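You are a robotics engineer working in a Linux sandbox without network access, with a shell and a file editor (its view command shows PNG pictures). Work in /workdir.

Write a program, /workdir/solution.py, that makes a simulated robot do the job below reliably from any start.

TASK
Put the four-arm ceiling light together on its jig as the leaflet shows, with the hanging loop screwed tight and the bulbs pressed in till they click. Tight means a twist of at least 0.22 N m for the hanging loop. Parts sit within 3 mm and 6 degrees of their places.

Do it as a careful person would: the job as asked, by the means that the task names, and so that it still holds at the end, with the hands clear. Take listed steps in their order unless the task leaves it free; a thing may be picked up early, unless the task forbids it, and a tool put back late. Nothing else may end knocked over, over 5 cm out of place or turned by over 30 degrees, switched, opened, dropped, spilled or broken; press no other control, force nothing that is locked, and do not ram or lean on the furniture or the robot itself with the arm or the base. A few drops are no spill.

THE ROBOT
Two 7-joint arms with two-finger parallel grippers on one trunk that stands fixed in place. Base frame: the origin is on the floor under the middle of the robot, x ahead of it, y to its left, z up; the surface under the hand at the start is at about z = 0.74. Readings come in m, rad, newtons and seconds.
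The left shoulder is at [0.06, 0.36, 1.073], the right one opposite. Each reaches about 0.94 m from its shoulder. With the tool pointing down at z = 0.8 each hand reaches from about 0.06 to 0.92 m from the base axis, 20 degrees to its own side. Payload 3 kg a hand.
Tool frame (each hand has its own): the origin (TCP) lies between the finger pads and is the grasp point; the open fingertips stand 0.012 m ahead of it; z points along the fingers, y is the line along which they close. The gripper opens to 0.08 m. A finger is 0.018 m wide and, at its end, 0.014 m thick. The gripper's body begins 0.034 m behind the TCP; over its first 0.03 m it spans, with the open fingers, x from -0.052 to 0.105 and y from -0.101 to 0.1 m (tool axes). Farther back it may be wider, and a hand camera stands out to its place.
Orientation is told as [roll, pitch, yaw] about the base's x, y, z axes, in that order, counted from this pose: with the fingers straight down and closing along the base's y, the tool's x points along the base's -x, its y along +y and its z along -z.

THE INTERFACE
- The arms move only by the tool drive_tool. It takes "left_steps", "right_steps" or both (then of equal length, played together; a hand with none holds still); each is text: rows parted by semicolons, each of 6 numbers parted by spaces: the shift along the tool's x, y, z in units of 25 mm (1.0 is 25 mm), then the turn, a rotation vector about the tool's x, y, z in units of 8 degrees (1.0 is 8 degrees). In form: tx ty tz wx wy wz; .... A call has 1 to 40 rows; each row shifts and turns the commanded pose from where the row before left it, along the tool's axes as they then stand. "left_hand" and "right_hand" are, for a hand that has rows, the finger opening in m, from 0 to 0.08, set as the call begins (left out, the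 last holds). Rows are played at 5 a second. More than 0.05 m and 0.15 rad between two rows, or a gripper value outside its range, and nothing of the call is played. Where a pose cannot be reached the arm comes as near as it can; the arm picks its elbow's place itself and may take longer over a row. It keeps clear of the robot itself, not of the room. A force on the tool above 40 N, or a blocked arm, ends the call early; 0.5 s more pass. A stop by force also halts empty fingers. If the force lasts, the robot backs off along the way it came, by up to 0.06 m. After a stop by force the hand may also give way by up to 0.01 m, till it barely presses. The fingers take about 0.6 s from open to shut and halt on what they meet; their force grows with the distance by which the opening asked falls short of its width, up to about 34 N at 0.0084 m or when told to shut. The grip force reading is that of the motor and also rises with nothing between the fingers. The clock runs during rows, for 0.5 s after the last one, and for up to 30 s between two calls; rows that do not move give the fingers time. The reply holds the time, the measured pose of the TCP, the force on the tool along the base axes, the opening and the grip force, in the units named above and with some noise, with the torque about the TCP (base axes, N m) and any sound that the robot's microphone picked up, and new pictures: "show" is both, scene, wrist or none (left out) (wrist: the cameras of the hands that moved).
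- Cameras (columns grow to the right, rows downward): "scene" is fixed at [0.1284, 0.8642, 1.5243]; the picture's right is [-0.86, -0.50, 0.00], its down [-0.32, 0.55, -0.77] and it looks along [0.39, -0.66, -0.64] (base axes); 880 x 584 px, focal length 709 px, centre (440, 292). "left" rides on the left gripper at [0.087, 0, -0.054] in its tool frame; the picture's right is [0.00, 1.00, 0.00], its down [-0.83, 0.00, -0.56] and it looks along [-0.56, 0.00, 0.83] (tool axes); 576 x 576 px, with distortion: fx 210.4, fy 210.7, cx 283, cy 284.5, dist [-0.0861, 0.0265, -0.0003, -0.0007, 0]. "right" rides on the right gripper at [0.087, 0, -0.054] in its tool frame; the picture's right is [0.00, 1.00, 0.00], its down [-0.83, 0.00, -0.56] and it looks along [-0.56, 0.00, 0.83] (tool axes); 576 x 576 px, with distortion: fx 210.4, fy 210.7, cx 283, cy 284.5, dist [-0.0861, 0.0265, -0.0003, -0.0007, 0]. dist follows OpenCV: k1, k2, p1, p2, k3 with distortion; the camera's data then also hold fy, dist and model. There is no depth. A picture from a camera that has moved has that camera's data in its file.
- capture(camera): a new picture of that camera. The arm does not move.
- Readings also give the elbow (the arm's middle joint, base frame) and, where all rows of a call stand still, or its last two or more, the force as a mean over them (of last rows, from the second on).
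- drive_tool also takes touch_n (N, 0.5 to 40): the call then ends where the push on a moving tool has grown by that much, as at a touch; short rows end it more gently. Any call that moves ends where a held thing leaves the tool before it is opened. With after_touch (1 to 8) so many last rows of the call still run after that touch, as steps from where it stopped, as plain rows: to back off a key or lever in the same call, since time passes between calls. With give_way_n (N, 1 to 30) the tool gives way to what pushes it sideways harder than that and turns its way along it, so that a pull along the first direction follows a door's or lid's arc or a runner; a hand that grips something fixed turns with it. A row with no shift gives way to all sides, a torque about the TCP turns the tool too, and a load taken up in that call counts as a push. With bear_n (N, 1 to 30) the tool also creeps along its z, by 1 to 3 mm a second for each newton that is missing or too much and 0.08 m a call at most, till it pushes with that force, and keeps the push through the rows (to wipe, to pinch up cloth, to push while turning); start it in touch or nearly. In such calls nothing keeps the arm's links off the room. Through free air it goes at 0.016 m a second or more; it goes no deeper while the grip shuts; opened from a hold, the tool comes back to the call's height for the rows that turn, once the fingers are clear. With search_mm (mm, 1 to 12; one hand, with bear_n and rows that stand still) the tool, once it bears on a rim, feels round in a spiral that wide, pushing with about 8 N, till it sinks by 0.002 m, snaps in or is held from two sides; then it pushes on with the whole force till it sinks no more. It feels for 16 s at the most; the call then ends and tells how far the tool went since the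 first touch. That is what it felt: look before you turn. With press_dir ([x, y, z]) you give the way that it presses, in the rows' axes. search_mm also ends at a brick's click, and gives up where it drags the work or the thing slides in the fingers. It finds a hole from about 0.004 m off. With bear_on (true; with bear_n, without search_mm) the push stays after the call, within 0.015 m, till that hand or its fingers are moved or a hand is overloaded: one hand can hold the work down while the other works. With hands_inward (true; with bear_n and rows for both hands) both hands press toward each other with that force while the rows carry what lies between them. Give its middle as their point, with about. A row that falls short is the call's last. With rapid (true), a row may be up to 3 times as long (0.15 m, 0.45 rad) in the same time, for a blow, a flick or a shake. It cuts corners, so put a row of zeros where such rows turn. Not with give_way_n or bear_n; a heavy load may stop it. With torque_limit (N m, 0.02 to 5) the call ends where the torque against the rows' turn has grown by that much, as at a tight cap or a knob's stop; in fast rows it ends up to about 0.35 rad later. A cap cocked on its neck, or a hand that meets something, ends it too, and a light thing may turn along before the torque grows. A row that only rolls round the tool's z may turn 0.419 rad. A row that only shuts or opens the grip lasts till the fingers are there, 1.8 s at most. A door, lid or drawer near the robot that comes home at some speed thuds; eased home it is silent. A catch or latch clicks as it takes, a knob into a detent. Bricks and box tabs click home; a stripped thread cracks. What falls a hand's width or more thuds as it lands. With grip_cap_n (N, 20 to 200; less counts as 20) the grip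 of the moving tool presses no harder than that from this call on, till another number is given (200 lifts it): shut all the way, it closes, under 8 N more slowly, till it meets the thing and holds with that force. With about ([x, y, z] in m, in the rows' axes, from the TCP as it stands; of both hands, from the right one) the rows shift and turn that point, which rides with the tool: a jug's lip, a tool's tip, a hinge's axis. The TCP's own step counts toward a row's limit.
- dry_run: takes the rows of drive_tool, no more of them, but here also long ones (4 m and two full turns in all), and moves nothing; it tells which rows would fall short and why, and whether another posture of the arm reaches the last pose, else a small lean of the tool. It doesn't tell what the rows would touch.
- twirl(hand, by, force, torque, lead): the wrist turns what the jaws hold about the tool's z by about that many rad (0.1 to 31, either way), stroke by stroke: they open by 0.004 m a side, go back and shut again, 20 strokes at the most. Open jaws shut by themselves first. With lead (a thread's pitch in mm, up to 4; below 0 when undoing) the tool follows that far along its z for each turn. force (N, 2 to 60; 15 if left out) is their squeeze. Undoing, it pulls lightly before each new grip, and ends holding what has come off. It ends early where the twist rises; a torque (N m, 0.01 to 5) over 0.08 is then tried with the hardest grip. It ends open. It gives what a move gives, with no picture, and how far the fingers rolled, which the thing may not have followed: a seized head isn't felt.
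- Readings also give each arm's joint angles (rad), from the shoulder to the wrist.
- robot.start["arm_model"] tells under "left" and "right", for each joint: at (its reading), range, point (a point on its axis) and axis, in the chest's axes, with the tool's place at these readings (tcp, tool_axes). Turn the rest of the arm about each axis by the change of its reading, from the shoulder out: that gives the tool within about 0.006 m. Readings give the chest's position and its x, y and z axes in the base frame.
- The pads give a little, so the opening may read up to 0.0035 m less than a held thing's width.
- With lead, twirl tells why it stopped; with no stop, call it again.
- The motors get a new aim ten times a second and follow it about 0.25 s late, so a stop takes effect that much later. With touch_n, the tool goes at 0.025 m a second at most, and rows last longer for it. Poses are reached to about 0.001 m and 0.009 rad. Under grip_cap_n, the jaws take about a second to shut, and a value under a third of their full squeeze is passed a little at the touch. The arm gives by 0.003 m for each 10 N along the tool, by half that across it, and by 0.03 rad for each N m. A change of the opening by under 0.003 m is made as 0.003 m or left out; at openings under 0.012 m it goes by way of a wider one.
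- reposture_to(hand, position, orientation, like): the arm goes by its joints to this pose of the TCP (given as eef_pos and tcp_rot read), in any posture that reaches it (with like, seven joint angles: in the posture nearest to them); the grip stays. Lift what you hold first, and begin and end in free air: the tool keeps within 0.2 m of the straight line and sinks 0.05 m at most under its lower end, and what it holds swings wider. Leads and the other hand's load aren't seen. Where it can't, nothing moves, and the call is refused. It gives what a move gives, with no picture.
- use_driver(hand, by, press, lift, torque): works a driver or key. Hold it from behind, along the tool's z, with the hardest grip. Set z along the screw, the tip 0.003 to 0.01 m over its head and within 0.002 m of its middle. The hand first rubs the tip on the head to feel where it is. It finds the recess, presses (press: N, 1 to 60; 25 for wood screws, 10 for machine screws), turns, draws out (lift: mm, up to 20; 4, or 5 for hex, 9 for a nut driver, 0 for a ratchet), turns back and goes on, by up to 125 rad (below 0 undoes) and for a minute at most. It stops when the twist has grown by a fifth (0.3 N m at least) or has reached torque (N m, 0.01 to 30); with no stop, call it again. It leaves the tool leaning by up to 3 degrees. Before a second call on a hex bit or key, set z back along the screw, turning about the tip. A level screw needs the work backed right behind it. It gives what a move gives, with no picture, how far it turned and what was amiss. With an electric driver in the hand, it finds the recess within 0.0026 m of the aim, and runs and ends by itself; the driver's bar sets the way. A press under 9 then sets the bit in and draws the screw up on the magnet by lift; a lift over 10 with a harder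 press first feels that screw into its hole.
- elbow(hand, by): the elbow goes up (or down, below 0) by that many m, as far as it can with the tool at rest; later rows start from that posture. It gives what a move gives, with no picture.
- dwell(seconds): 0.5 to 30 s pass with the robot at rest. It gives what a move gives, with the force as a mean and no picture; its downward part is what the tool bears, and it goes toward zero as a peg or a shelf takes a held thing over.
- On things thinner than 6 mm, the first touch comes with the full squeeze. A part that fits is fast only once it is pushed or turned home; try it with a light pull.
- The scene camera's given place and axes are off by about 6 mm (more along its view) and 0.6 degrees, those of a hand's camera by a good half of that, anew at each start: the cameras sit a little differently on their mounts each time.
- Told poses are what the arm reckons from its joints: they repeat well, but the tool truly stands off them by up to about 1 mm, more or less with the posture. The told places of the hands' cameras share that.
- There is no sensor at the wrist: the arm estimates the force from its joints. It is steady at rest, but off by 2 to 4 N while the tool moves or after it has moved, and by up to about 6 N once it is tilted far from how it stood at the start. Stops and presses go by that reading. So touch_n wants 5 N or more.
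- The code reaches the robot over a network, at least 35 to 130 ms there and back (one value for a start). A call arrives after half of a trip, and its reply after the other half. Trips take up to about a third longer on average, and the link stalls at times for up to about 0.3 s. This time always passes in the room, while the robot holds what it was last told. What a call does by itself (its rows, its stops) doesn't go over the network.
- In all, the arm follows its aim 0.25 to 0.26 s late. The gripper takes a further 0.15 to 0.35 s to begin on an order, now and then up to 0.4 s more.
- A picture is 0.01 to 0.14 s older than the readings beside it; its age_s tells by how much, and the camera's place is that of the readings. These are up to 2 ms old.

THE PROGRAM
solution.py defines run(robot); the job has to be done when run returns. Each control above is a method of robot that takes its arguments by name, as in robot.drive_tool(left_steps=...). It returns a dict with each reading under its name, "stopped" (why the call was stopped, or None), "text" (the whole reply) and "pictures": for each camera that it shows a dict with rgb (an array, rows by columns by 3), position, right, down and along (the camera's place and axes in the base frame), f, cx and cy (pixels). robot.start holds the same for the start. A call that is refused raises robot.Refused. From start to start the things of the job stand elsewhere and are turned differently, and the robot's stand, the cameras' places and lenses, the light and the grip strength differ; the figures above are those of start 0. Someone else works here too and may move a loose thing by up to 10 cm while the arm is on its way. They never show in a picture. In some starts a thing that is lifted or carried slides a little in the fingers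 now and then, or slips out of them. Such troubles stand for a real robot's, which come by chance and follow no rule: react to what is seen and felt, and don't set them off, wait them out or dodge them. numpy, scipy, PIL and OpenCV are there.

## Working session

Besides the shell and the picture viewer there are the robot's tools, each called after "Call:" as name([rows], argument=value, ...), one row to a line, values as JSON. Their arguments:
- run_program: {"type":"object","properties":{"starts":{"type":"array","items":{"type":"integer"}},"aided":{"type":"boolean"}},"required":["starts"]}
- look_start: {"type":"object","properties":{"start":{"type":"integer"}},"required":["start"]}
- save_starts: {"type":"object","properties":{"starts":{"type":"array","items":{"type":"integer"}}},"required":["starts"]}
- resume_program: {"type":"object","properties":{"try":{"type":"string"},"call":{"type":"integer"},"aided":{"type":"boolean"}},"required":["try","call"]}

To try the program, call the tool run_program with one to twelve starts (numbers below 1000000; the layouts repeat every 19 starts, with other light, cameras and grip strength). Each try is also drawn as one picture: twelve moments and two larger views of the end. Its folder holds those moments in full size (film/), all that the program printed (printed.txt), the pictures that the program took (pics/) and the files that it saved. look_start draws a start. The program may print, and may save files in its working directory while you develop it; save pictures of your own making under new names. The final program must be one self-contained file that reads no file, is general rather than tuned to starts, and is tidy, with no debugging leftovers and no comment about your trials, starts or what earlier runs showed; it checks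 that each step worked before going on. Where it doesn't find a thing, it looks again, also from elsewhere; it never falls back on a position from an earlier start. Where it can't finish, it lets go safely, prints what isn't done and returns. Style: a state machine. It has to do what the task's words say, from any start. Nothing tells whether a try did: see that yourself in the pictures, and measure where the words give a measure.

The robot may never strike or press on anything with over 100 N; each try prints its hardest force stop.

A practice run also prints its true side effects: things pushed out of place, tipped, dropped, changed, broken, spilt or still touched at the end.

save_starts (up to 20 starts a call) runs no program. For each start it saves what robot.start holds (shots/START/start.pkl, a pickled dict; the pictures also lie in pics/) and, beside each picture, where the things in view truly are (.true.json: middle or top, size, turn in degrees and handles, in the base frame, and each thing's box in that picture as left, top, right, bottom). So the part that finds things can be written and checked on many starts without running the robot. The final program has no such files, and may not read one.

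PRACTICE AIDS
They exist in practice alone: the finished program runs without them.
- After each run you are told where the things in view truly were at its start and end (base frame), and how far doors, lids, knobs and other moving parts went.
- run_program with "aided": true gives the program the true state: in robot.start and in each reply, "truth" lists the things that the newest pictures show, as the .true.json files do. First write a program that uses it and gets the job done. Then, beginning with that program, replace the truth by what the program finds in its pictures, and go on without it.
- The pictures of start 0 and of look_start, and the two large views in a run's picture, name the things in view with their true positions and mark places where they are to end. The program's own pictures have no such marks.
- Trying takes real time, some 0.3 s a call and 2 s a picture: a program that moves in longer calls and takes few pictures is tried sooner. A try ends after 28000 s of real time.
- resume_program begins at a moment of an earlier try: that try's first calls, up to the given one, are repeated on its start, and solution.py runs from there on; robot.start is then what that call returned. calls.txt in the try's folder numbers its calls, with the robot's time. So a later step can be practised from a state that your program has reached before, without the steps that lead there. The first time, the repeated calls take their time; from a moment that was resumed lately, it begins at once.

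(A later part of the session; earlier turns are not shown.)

Call:
run_program(starts=[172,173,174,175,176,177,178,179,180,181,182,183], aided=true)

```text
start 172: the program ran to its end; ended at 2370 s after 719 calls; force stops 0; side effects: none; picture: runs/056_start172/film.png
truly, at the start (base frame, m): light arm middle [0.659, 0.405, 0.777], turned -71.0 degrees; glass dish middle [0.874, -0.301, 0.747], turned 152.0 degrees; candle tube middle [0.525, -0.041, 0.76], turned -148.0 degrees; light arm middle [0.493, 0.126, 0.777], turned 60.0 degrees; glass dish middle [0.61, 0.012, 0.747], turned -150.0 degrees; candle tube middle [0.634, -0.076, 0.76], turned 45.0 degrees; light arm middle [0.808, 0.076, 0.777], turned 87.0 degrees; glass dish middle [0.694, -0.075, 0.747], turned -88.0 degrees; candle tube middle [0.821, -0.461, 0.76], turned 125.0 degrees; light arm middle [0.63, 0.134, 0.777], turned 137.0 degrees; glass dish middle [0.48, -0.314, 0.747], turned -100.0 degrees; candle tube middle [0.525, -0.158, 0.76], turned -66.0 degrees; brass column middle [0.892, 0.287, 0.783], turned 174.0 degrees; candle bulb middle [0.567, -0.421, 0.752], turned -166.0 degrees; candle bulb middle [0.664, -0.179, 0.752], turned 72.0 degrees; candle bulb middle [0.569, -0.233, 0.752], turned -58.0 degrees
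truly, at the end (base frame, m): light arm middle [0.75, 0.08, 0.812], turned 46.0 degrees; glass dish middle [0.781, 0.112, 0.811], turned 167.0 degrees; candle tube middle [0.619, -0.052, 0.829], turned -104.0 degrees; light arm middle [0.65, 0.08, 0.812], turned 135.0 degrees; glass dish middle [0.78, -0.052, 0.811], turned 108.0 degrees; candle tube middle [0.782, -0.052, 0.829], turned -76.0 degrees; light arm middle [0.65, -0.02, 0.812], turned -135.0 degrees; glass dish middle [0.619, -0.051, 0.811], turned -74.0 degrees; candle tube middle [0.619, 0.112, 0.829], turned 47.0 degrees; light arm middle [0.75, -0.02, 0.812], turned -45.0 degrees; glass dish middle [0.619, 0.112, 0.811], turned 4.0 degrees; candle tube middle [0.781, 0.111, 0.829], turned 115.0 degrees; brass column middle [0.7, 0.03, 0.841], turned 81.0 degrees; candle bulb middle [0.619, -0.051, 0.868], turned -75.0 degrees; candle bulb middle [0.781, -0.052, 0.868], turned -128.0 degrees; candle bulb middle [0.619, 0.111, 0.868], turned 44.0 degrees
The light is put together.

start 173: the program ran to its end; ended at 1972 s after 620 calls; force stops 0; side effects: none; picture: runs/056_start173/film.png
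truly, at the start (base frame, m): light arm middle [0.647, 0.257, 0.777], turned -155.0 degrees; glass dish middle [0.797, 0.106, 0.747], turned 92.0 degrees; candle tube middle [0.671, -0.303, 0.76], turned 104.0 degrees; light arm middle [0.452, 0.267, 0.777], turned 32.0 degrees; glass dish middle [0.482, -0.11, 0.747], turned -171.0 degrees; candle tube middle [0.687, 0.024, 0.76], turned -44.0 degrees; light arm middle [0.542, 0.585, 0.777], turned -24.0 degrees; glass dish middle [0.604, -0.316, 0.747], turned 80.0 degrees; candle tube middle [0.755, -0.339, 0.76], turned -112.0 degrees; light arm middle [0.588, 0.348, 0.777], turned 0.0 degrees; glass dish middle [0.848, -0.395, 0.747], turned 48.0 degrees; candle tube middle [0.65, -0.246, 0.76], turned -179.0 degrees; brass column middle [0.747, 0.559, 0.783], turned -154.0 degrees; candle bulb middle [0.563, 0.117, 0.752], turned -134.0 degrees; candle bulb middle [0.913, -0.165, 0.752], turned 177.0 degrees; candle bulb middle [0.762, -0.187, 0.753], turned 60.0 degrees
truly, at the end (base frame, m): light arm middle [0.75, 0.08, 0.812], turned -45.0 degrees; glass dish middle [0.62, 0.048, 0.811], turned 17.0 degrees; candle tube middle [0.62, 0.211, 0.829], turned -15.0 degrees; light arm middle [0.65, 0.18, 0.812], turned 135.0 degrees; glass dish middle [0.781, 0.212, 0.811], turned -170.0 degrees; candle tube middle [0.781, 0.211, 0.829], turned 77.0 degrees; light arm middle [0.65, 0.08, 0.812], turned -135.0 degrees; glass dish middle [0.782, 0.049, 0.811], turned 5.0 degrees; candle tube middle [0.781, 0.049, 0.829], turned -37.0 degrees; light arm middle [0.75, 0.18, 0.812], turned 46.0 degrees; glass dish middle [0.62, 0.211, 0.811], turned -147.0 degrees; candle tube middle [0.62, 0.049, 0.829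], turned -134.0 degrees; brass column middle [0.7, 0.13, 0.841], turned 174.0 degrees; candle bulb middle [0.62, 0.211, 0.868], turned 45.0 degrees; candle bulb middle [0.78, 0.212, 0.868], turned 90.0 degrees; candle bulb middle [0.781, 0.049, 0.868], turned -121.0 degrees
The light is put together.

start 174: the program ran to its end; ended at 1833 s after 592 calls; force stops 0; side effects: none; picture: runs/056_start174/film.png
truly, at the start (base frame, m): light arm middle [0.499, -0.058, 0.777], turned 139.0 degrees; glass dish middle [0.562, -0.365, 0.747], turned -36.0 degrees; candle tube middle [0.715, -0.133, 0.76], turned -35.0 degrees; light arm middle [0.555, 0.066, 0.777], turned -141.0 degrees; glass dish middle [0.524, -0.477, 0.747], turned 60.0 degrees; candle tube middle [0.693, -0.211, 0.76], turned 98.0 degrees; light arm middle [0.69, 0.037, 0.777], turned 177.0 degrees; glass dish middle [0.895, -0.507, 0.747], turned -167.0 degrees; candle tube middle [0.579, -0.153, 0.76], turned 140.0 degrees; light arm middle [0.589, 0.251, 0.777], turned -56.0 degrees; glass dish middle [0.622, -0.239, 0.747], turned -93.0 degrees; candle tube middle [0.652, -0.595, 0.76], turned 167.0 degrees; brass column middle [0.874, 0.328, 0.783], turned 153.0 degrees; candle bulb middle [0.603, -0.479, 0.752], turned -33.0 degrees; candle bulb middle [0.806, -0.434, 0.752], turned -78.0 degrees; candle bulb middle [0.663, -0.344, 0.752], turned 51.0 degrees
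truly, at the end (base frame, m): light arm middle [0.599, -0.17, 0.812], turned -135.0 degrees; glass dish middle [0.732, -0.201, 0.811], turned -21.0 degrees; candle tube middle [0.732, -0.039, 0.829], turned 40.0 degrees; light arm middle [0.701, -0.07, 0.812], turned 45.0 degrees; glass dish middle [0.57, -0.038, 0.811], turned 106.0 degrees; candle tube middle [0.568, -0.2, 0.829], turned 113.0 degrees; light arm middle [0.7, -0.17, 0.812], turned -45.0 degrees; glass dish middle [0.568, -0.201, 0.811], turned -47.0 degrees; candle tube middle [0.731, -0.201, 0.829], turned 79.0 degrees; light arm middle [0.6, -0.069, 0.812], turned 134.0 degrees; glass dish middle [0.733, -0.039, 0.811], turned -132.0 degrees; candle tube middle [0.57, -0.038, 0.829], turned 167.0 degrees; brass column middle [0.65, -0.12, 0.841], turned 95.0 degrees; candle bulb middle [0.568, -0.2, 0.868], turned -75.0 degrees; candle bulb middle [0.731, -0.201, 0.868], turned -135.0 degrees; candle bulb middle [0.569, -0.038, 0.868], turned 176.0 degrees
The light is put together.

start 175: the program ran to its end; ended at 2430 s after 735 calls; force stops 0; side effects: none; picture: runs/056_start175/film.png
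truly, at the start (base frame, m): light arm middle [0.45, 0.267, 0.777], turned 76.0 degrees; glass dish middle [0.65, 0.012, 0.747], turned 80.0 degrees; candle tube middle [0.548, -0.079, 0.76], turned 21.0 degrees; light arm middle [0.828, 0.45, 0.777], turned -157.0 degrees; glass dish middle [0.571, -0.189, 0.747], turned -97.0 degrees; candle tube middle [0.867, -0.208, 0.76], turned -95.0 degrees; light arm middle [0.597, 0.394, 0.777], turned -172.0 degrees; glass dish middle [0.482, 0.086, 0.747], turned 58.0 degrees; candle tube middle [0.718, -0.025, 0.76], turned 168.0 degrees; light arm middle [0.589, 0.514, 0.777], turned 105.0 degrees; glass dish middle [0.675, -0.092, 0.747], turned 74.0 degrees; candle tube middle [0.817, -0.378, 0.76], turned 77.0 degrees; brass column middle [0.402, 0.486, 0.783], turned 96.0 degrees; candle bulb middle [0.485, -0.08, 0.752], turned 158.0 degrees; candle bulb middle [0.478, -0.213, 0.752], turned -81.0 degrees; candle bulb middle [0.427, -0.138, 0.752], turned 67.0 degrees
truly, at the end (base frame, m): light arm middle [0.601, 0.18, 0.812], turned 134.0 degrees; glass dish middle [0.731, 0.049, 0.811], turned -21.0 degrees; candle tube middle [0.569, 0.049, 0.829], turned -23.0 degrees; light arm middle [0.7, 0.08, 0.812], turned -45.0 degrees; glass dish middle [0.731, 0.211, 0.811], turned -66.0 degrees; candle tube middle [0.731, 0.048, 0.829], turned -147.0 degrees; light arm middle [0.6, 0.08, 0.812], turned -135.0 degrees; glass dish middle [0.57, 0.213, 0.811], turned -92.0 degrees; candle tube middle [0.731, 0.21, 0.829], turned 154.0 degrees; light arm middle [0.7, 0.18, 0.812], turned 45.0 degrees; glass dish middle [0.57, 0.049, 0.811], turned 104.0 degrees; candle tube middle [0.57, 0.212, 0.829], turned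 122.0 degrees; brass column middle [0.65, 0.13, 0.841], turned 19.0 degrees; candle bulb middle [0.569, 0.049, 0.868], turned -75.0 degrees; candle bulb middle [0.57, 0.212, 0.868], turned 42.0 degrees; candle bulb middle [0.731, 0.211, 0.868], turned -80.0 degrees
The arm slipped out of the fingers.
The bulb is not seen on its seat.
The light is put together.

start 176: the program ran to its end; ended at 2196 s after 700 calls; force stops 0; side effects: none; picture: runs/056_start176/film.png
truly, at the start (base frame, m): light arm middle [0.428, 0.058, 0.777], turned 73.0 degrees; glass dish middle [0.536, -0.15, 0.747], turned -113.0 degrees; candle tube middle [0.474, -0.237, 0.76], turned -47.0 degrees; light arm middle [0.642, 0.022, 0.777], turned -113.0 degrees; glass dish middle [0.591, -0.461, 0.747], turned -49.0 degrees; candle tube middle [0.528, 0.059, 0.76], turned 52.0 degrees; light arm middle [0.693, 0.336, 0.777], turned -95.0 degrees; glass dish middle [0.86, -0.437, 0.747], turned 14.0 degrees; candle tube middle [0.681, -0.24, 0.76], turned -46.0 degrees; light arm middle [0.686, 0.151, 0.777], turned -59.0 degrees; glass dish middle [0.456, -0.431, 0.747], turned -39.0 degrees; candle tube middle [0.585, -0.258, 0.76], turned -116.0 degrees; brass column middle [0.873, 0.252, 0.783], turned 38.0 degrees; candle bulb middle [0.829, -0.525, 0.752], turned -109.0 degrees; candle bulb middle [0.787, -0.425, 0.752], turned 170.0 degrees; candle bulb middle [0.69, -0.349, 0.752], turned -78.0 degrees
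truly, at the end (base frame, m): light arm middle [0.701, -0.07, 0.812], turned 45.0 degrees; glass dish middle [0.569, -0.2, 0.811], turned 98.0 degrees; candle tube middle [0.569, -0.2, 0.829], turned -106.0 degrees; light arm middle [0.7, -0.17, 0.812], turned -45.0 degrees; glass dish middle [0.571, -0.037, 0.811], turned 40.0 degrees; candle tube middle [0.731, -0.039, 0.829], turned 76.0 degrees; light arm middle [0.6, -0.169, 0.812], turned -135.0 degrees; glass dish middle [0.732, -0.038, 0.811], turned -30.0 degrees; candle tube middle [0.731, -0.201, 0.829], turned 30.0 degrees; light arm middle [0.601, -0.069, 0.812], turned 134.0 degrees; glass dish middle [0.732, -0.201, 0.811], turned -38.0 degrees; candle tube middle [0.57, -0.038, 0.829], turned 63.0 degrees; brass column middle [0.651, -0.119, 0.841], turned 37.0 degrees; candle bulb middle [0.731, -0.201, 0.868], turned -135.0 degrees; candle bulb middle [0.57, -0.038, 0.868], turned 46.0 degrees; candle bulb middle [0.568, -0.2, 0.868], turned -75.0 degrees
The light is put together.

start 177: the program ran to its end; ended at 2044 s after 655 calls; force stops 0; side effects: none; picture: runs/056_start177/film.png
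truly, at the start (base frame, m): light arm middle [0.534, 0.514, 0.777], turned -33.0 degrees; glass dish middle [0.587, -0.252, 0.747], turned -112.0 degrees; candle tube middle [0.562, -0.126, 0.76], turned -157.0 degrees; light arm middle [0.46, 0.17, 0.777], turned 79.0 degrees; glass dish middle [0.353, -0.093, 0.747], turned -128.0 degrees; candle tube middle [0.843, -0.136, 0.76], turned 46.0 degrees; light arm middle [0.662, 0.358, 0.777], turned 167.0 degrees; glass dish middle [0.686, -0.067, 0.747], turned 99.0 degrees; candle tube middle [0.706, -0.293, 0.76], turned 115.0 degrees; light arm middle [0.539, 0.622, 0.777], turned -27.0 degrees; glass dish middle [0.925, -0.224, 0.747], turned -165.0 degrees; candle tube middle [0.509, -0.194, 0.76], turned 125.0 degrees; brass column middle [0.748, 0.562, 0.783], turned -47.0 degrees; candle bulb middle [0.652, 0.085, 0.752], turned 24.0 degrees; candle bulb middle [0.616, -0.026, 0.752], turned 3.0 degrees; candle bulb middle [0.386, 0.106, 0.752], turned 105.0 degrees
truly, at the end (base frame, m): light arm middle [0.7, 0.13, 0.812], turned -45.0 degrees; glass dish middle [0.568, 0.262, 0.811], turned 129.0 degrees; candle tube middle [0.731, 0.099, 0.829], turned -51.0 degrees; light arm middle [0.6, 0.23, 0.812], turned 135.0 degrees; glass dish middle [0.569, 0.1, 0.811], turned -144.0 degrees; candle tube middle [0.568, 0.262, 0.829], turned 3.0 degrees; light arm middle [0.7, 0.23, 0.812], turned 45.0 degrees; glass dish middle [0.731, 0.099, 0.811], turned -80.0 degrees; candle tube middle [0.569, 0.1, 0.829], turned 30.0 degrees; light arm middle [0.6, 0.13, 0.812], turned -135.0 degrees; glass dish middle [0.732, 0.261, 0.811], turned -165.0 degrees; candle tube middle [0.732, 0.26, 0.829],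 turned -145.0 degrees; brass column middle [0.65, 0.179, 0.841], turned -80.0 degrees; candle bulb middle [0.569, 0.261, 0.868], turned 44.0 degrees; candle bulb middle [0.731, 0.099, 0.868], turned -122.0 degrees; candle bulb middle [0.568, 0.1, 0.868], turned -74.0 degrees
The light is put together.

start 178: the program ran to its end; ended at 1920 s after 637 calls; force stops 0; side effects: none; picture: runs/056_start178/film.png
truly, at the start (base frame, m): light arm middle [0.879, 0.335, 0.777], turned -29.0 degrees; glass dish middle [0.601, -0.169, 0.747], turned 112.0 degrees; candle tube middle [0.604, -0.241, 0.76], turned 82.0 degrees; light arm middle [0.664, 0.168, 0.777], turned -30.0 degrees; glass dish middle [0.566, -0.386, 0.747], turned 66.0 degrees; candle tube middle [0.817, -0.349, 0.76], turned 35.0 degrees; light arm middle [0.499, 0.055, 0.777], turned 27.0 degrees; glass dish middle [0.646, 0.057, 0.747], turned 130.0 degrees; candle tube middle [0.726, -0.2, 0.76], turned 8.0 degrees; light arm middle [0.485, 0.242, 0.777], turned 68.0 degrees; glass dish middle [0.4, -0.107, 0.747], turned 125.0 degrees; candle tube middle [0.541, -0.058, 0.76], turned -111.0 degrees; brass column middle [0.701, 0.431, 0.783], turned -99.0 degrees; candle bulb middle [0.38, -0.275, 0.752], turned -62.0 degrees; candle bulb middle [0.901, -0.431, 0.752], turned 13.0 degrees; candle bulb middle [0.641, -0.5, 0.752], turned -2.0 degrees
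truly, at the end (base frame, m): light arm middle [0.6, -0.069, 0.812], turned -135.0 degrees; glass dish middle [0.568, -0.101, 0.811], turned 97.0 degrees; candle tube middle [0.732, 0.06, 0.829], turned -9.0 degrees; light arm middle [0.701, 0.03, 0.812], turned 44.0 degrees; glass dish middle [0.732, 0.061, 0.811], turned -115.0 degrees; candle tube middle [0.568, 0.061, 0.829], turned -173.0 degrees; light arm middle [0.6, 0.03, 0.812], turned 135.0 degrees; glass dish middle [0.731, -0.101, 0.811], turned 47.0 degrees; candle tube middle [0.568, -0.1, 0.829], turned 142.0 degrees; light arm middle [0.7, -0.071, 0.812], turned -46.0 degrees; glass dish middle [0.569, 0.061, 0.811], turned -174.0 degrees; candle tube middle [0.731, -0.102, 0.829], turned 25.0 degrees; brass column middle [0.65, -0.02, 0.841], turned -145.0 degrees; candle bulb middle [0.568, -0.1, 0.868], turned -77.0 degrees; candle bulb middle [0.733, 0.06, 0.868], turned 85.0 degrees; candle bulb middle [0.73, -0.102, 0.868], turned -120.0 degrees
The light is put together.

start 179: the program ran to its end; ended at 2136 s after 666 calls; force stops 0; side effects: none; picture: runs/056_start179/film.png
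truly, at the start (base frame, m): light arm middle [0.612, 0.243, 0.777], turned -22.0 degrees; glass dish middle [0.583, -0.095, 0.747], turned -5.0 degrees; candle tube middle [0.645, -0.024, 0.76], turned 150.0 degrees; light arm middle [0.782, 0.29, 0.777], turned -138.0 degrees; glass dish middle [0.665, -0.412, 0.747], turned 91.0 degrees; candle tube middle [0.587, -0.415, 0.76], turned 19.0 degrees; light arm middle [0.617, 0.368, 0.777], turned -119.0 degrees; glass dish middle [0.77, -0.054, 0.747], turned 99.0 degrees; candle tube middle [0.777, 0.114, 0.76], turned -104.0 degrees; light arm middle [0.558, 0.026, 0.777], turned 117.0 degrees; glass dish middle [0.65, -0.187, 0.747], turned -85.0 degrees; candle tube middle [0.747, -0.252, 0.76], turned -82.0 degrees; brass column middle [0.923, 0.41, 0.783], turned -39.0 degrees; candle bulb middle [0.492, -0.233, 0.752], turned -71.0 degrees; candle bulb middle [0.892, -0.385, 0.752], turned 103.0 degrees; candle bulb middle [0.815, -0.267, 0.752], turned 56.0 degrees
truly, at the end (base frame, m): light arm middle [0.8, 0.08, 0.812], turned 45.0 degrees; glass dish middle [0.669, 0.111, 0.811], turned -170.0 degrees; candle tube middle [0.669, 0.111, 0.829], turned 149.0 degrees; light arm middle [0.7, 0.08, 0.812], turned 135.0 degrees; glass dish middle [0.832, -0.051, 0.811], turned -59.0 degrees; candle tube middle [0.668, -0.051, 0.829], turned -57.0 degrees; light arm middle [0.7, -0.019, 0.812], turned -135.0 degrees; glass dish middle [0.669, -0.05, 0.811], turned 179.0 degrees; candle tube middle [0.831, 0.112, 0.829], turned -148.0 degrees; light arm middle [0.8, -0.02, 0.812], turned -45.0 degrees; glass dish middle [0.832, 0.112, 0.811], turned -85.0 degrees; candle tube middle [0.832, -0.051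, 0.829], turned 114.0 degrees; brass column middle [0.75, 0.031, 0.841], turned -26.0 degrees; candle bulb middle [0.669, 0.111, 0.868], turned 59.0 degrees; candle bulb middle [0.831, 0.111, 0.868], turned 90.0 degrees; candle bulb middle [0.831, -0.051, 0.868], turned -125.0 degrees
The light is put together.

start 180: the program ran to its end; ended at 1875 s after 615 calls; force stops 0; side effects: none; picture: runs/056_start180/film.png
truly, at the start (base frame, m): light arm middle [0.401, 0.179, 0.777], turned 161.0 degrees; glass dish middle [0.598, -0.28, 0.747], turned 137.0 degrees; candle tube middle [0.756, -0.129, 0.76], turned 24.0 degrees; light arm middle [0.564, 0.296, 0.777], turned 63.0 degrees; glass dish middle [0.884, -0.317, 0.747], turned -174.0 degrees; candle tube middle [0.598, 0.069, 0.76], turned -78.0 degrees; light arm middle [0.646, 0.255, 0.777], turned 76.0 degrees; glass dish middle [0.699, -0.253, 0.747], turned 83.0 degrees; candle tube middle [0.515, 0.091, 0.76], turned 142.0 degrees; light arm middle [0.849, 0.313, 0.777], turned 20.0 degrees; glass dish middle [0.412, -0.222, 0.747], turned -146.0 degrees; candle tube middle [0.467, -0.051, 0.76], turned -28.0 degrees; brass column middle [0.668, 0.077, 0.783], turned 86.0 degrees; candle bulb middle [0.812, -0.317, 0.752], turned -26.0 degrees; candle bulb middle [0.62, -0.383, 0.752], turned 153.0 degrees; candle bulb middle [0.486, -0.408, 0.752], turned 18.0 degrees
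truly, at the end (base frame, m): light arm middle [0.6, -0.07, 0.812], turned -135.0 degrees; glass dish middle [0.569, -0.101, 0.811], turned 32.0 degrees; candle tube middle [0.569, -0.101, 0.829], turned -126.0 degrees; light arm middle [0.701, 0.03, 0.812], turned 45.0 degrees; glass dish middle [0.733, 0.061, 0.811], turned 141.0 degrees; candle tube middle [0.731, -0.1, 0.829], turned 44.0 degrees; light arm middle [0.6, 0.03, 0.812], turned 135.0 degrees; glass dish middle [0.732, -0.101, 0.811], turned 105.0 degrees; candle tube middle [0.732, 0.061, 0.829], turned -128.0 degrees; light arm middle [0.7, -0.07, 0.812], turned -45.0 degrees; glass dish middle [0.569, 0.062, 0.811], turned -72.0 degrees; candle tube middle [0.57, 0.061, 0.829], turned 123.0 degrees; brass column middle [0.65, -0.02, 0.841], turned -54.0 degrees; candle bulb middle [0.569, 0.061, 0.868], turned 43.0 degrees; candle bulb middle [0.732, 0.061, 0.868], turned 73.0 degrees; candle bulb middle [0.569, -0.101, 0.868], turned -78.0 degrees
The arm slipped out of the fingers.
The arm slipped out of the fingers.
The light is put together.

start 181: the program ran to its end; ended at 1869 s after 588 calls; force stops 0; side effects: none; picture: runs/056_start181/film.png
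truly, at the start (base frame, m): light arm middle [0.715, 0.354, 0.777], turned -177.0 degrees; glass dish middle [0.599, -0.037, 0.747], turned -167.0 degrees; candle tube middle [0.771, -0.274, 0.76], turned 55.0 degrees; light arm middle [0.6, 0.06, 0.777], turned -12.0 degrees; glass dish middle [0.932, -0.382, 0.747], turned 28.0 degrees; candle tube middle [0.598, -0.337, 0.76], turned 125.0 degrees; light arm middle [0.778, 0.135, 0.777], turned 91.0 degrees; glass dish middle [0.511, -0.521, 0.747], turned -35.0 degrees; candle tube middle [0.662, -0.243, 0.76], turned 55.0 degrees; light arm middle [0.696, 0.206, 0.777], turned 88.0 degrees; glass dish middle [0.518, -0.163, 0.747], turned 73.0 degrees; candle tube middle [0.595, -0.172, 0.76], turned -89.0 degrees; brass column middle [0.575, 0.276, 0.783], turned 6.0 degrees; candle bulb middle [0.494, -0.265, 0.752], turned -54.0 degrees; candle bulb middle [0.535, -0.394, 0.752], turned 161.0 degrees; candle bulb middle [0.585, -0.267, 0.752], turned -136.0 degrees
truly, at the end (base frame, m): light arm middle [0.751, -0.02, 0.812], turned 45.0 degrees; glass dish middle [0.781, -0.152, 0.811], turned 134.0 degrees; candle tube middle [0.78, -0.152, 0.829], turned 147.0 degrees; light arm middle [0.75, -0.121, 0.812], turned -46.0 degrees; glass dish middle [0.783, 0.012, 0.811], turned 88.0 degrees; candle tube middle [0.618, -0.151, 0.829], turned 80.0 degrees; light arm middle [0.65, -0.119, 0.812], turned -135.0 degrees; glass dish middle [0.62, 0.012, 0.811], turned 70.0 degrees; candle tube middle [0.62, 0.012, 0.829], turned -18.0 degrees; light arm middle [0.65, -0.02, 0.812], turned 135.0 degrees; glass dish middle [0.618, -0.151, 0.811], turned -61.0 degrees; candle tube middle [0.782, 0.011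, 0.829], turned 60.0 degrees; brass column middle [0.7, -0.069, 0.841], turned -86.0 degrees; candle bulb middle [0.618, -0.15, 0.868], turned -76.0 degrees; candle bulb middle [0.78, -0.152, 0.868], turned -120.0 degrees; candle bulb middle [0.619, 0.011, 0.868], turned 45.0 degrees
The light is put together.

start 182: the program ran to its end; ended at 2060 s after 672 calls; force stops 0; side effects: none; picture: runs/056_start182/film.png
truly, at the start (base frame, m): light arm middle [0.738, 0.386, 0.777], turned -128.0 degrees; glass dish middle [0.522, 0.085, 0.747], turned -65.0 degrees; candle tube middle [0.563, -0.34, 0.76], turned -67.0 degrees; light arm middle [0.471, 0.187, 0.777], turned -15.0 degrees; glass dish middle [0.631, -0.202, 0.747], turned 159.0 degrees; candle tube middle [0.734, -0.19, 0.76], turned -66.0 degrees; light arm middle [0.638, 0.41, 0.777], turned -85.0 degrees; glass dish middle [0.538, -0.06, 0.747], turned -12.0 degrees; candle tube middle [0.622, -0.334, 0.76], turned 75.0 degrees; light arm middle [0.946, 0.213, 0.777], turned 178.0 degrees; glass dish middle [0.642, -0.103, 0.747], turned 170.0 degrees; candle tube middle [0.511, -0.364, 0.76], turned -78.0 degrees; brass column middle [0.657, 0.228, 0.783], turned 64.0 degrees; candle bulb middle [0.447, -0.139, 0.752], turned 175.0 degrees; candle bulb middle [0.555, -0.187, 0.752], turned 6.0 degrees; candle bulb middle [0.659, -0.483, 0.752], turned -133.0 degrees
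truly, at the end (base frame, m): light arm middle [0.7, 0.031, 0.812], turned 45.0 degrees; glass dish middle [0.57, 0.061, 0.811], turned 57.0 degrees; candle tube middle [0.569, -0.101, 0.829], turned -125.0 degrees; light arm middle [0.7, -0.07, 0.812], turned -45.0 degrees; glass dish middle [0.569, -0.101, 0.811], turned 85.0 degrees; candle tube middle [0.732, -0.1, 0.829], turned -19.0 degrees; light arm middle [0.6, -0.07, 0.812], turned -135.0 degrees; glass dish middle [0.732, -0.101, 0.811], turned 0.0 degrees; candle tube middle [0.731, 0.062, 0.829], turned 1.0 degrees; light arm middle [0.6, 0.03, 0.812], turned 135.0 degrees; glass dish middle [0.732, 0.062, 0.811], turned -71.0 degrees; candle tube middle [0.569, 0.061, 0.829], turned -91.0 degrees; brass column middle [0.65, -0.019, 0.841], turned 35.0 degrees; candle bulb middle [0.569, 0.061, 0.868], turned 44.0 degrees; candle bulb middle [0.569, -0.101, 0.868], turned -75.0 degrees; candle bulb middle [0.731, 0.062, 0.868], turned -152.0 degrees
The dish slipped out of the fingers.
The light is put together.

start 183: the program ran to its end; ended at 1783 s after 581 calls; force stops 0; side effects: none; picture: runs/056_start183/film.png
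truly, at the start (base frame, m): light arm middle [0.543, 0.134, 0.777], turned -101.0 degrees; glass dish middle [0.741, 0.005, 0.747], turned 75.0 degrees; candle tube middle [0.538, -0.079, 0.76], turned 67.0 degrees; light arm middle [0.468, -0.006, 0.777], turned 65.0 degrees; glass dish middle [0.462, -0.159, 0.747], turned 68.0 degrees; candle tube middle [0.599, -0.233, 0.76], turned 130.0 degrees; light arm middle [0.714, 0.277, 0.777], turned 52.0 degrees; glass dish middle [0.713, -0.151, 0.747], turned 7.0 degrees; candle tube middle [0.645, -0.332, 0.76], turned -95.0 degrees; light arm middle [0.602, 0.331, 0.777], turned 133.0 degrees; glass dish middle [0.844, -0.467, 0.747], turned 123.0 degrees; candle tube middle [0.584, -0.309, 0.76], turned 88.0 degrees; brass column middle [0.738, 0.44, 0.783], turned -35.0 degrees; candle bulb middle [0.515, -0.247, 0.752], turned -58.0 degrees; candle bulb middle [0.504, -0.364, 0.752], turned -45.0 degrees; candle bulb middle [0.842, -0.332, 0.752], turned -27.0 degrees
truly, at the end (base frame, m): light arm middle [0.6, -0.07, 0.813], turned -135.0 degrees; glass dish middle [0.729, -0.102, 0.811], turned 92.0 degrees; candle tube middle [0.732, 0.061, 0.829], turned 67.0 degrees; light arm middle [0.6, 0.031, 0.812], turned 135.0 degrees; glass dish middle [0.57, 0.062, 0.811], turned 99.0 degrees; candle tube middle [0.57, 0.062, 0.829], turned 130.0 degrees; light arm middle [0.699, -0.071, 0.812], turned -46.0 degrees; glass dish middle [0.732, 0.061, 0.811], turned 128.0 degrees; candle tube middle [0.569, -0.1, 0.829], turned -65.0 degrees; light arm middle [0.7, 0.03, 0.812], turned 45.0 degrees; glass dish middle [0.569, -0.1, 0.811], turned -71.0 degrees; candle tube middle [0.73, -0.103, 0.829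], turned 135.0 degrees; brass column middle [0.65, -0.02, 0.841], turned -66.0 degrees; candle bulb middle [0.777, -0.098, 0.752], turned -95.0 degrees; candle bulb middle [0.73, -0.102, 0.868], turned -120.0 degrees; candle bulb middle [0.731, 0.061, 0.868], turned 120.0 degrees
The arm slipped out of the fingers.
The bulb is not seen on its seat.
Not done: 1 x bulb not fitted.
```

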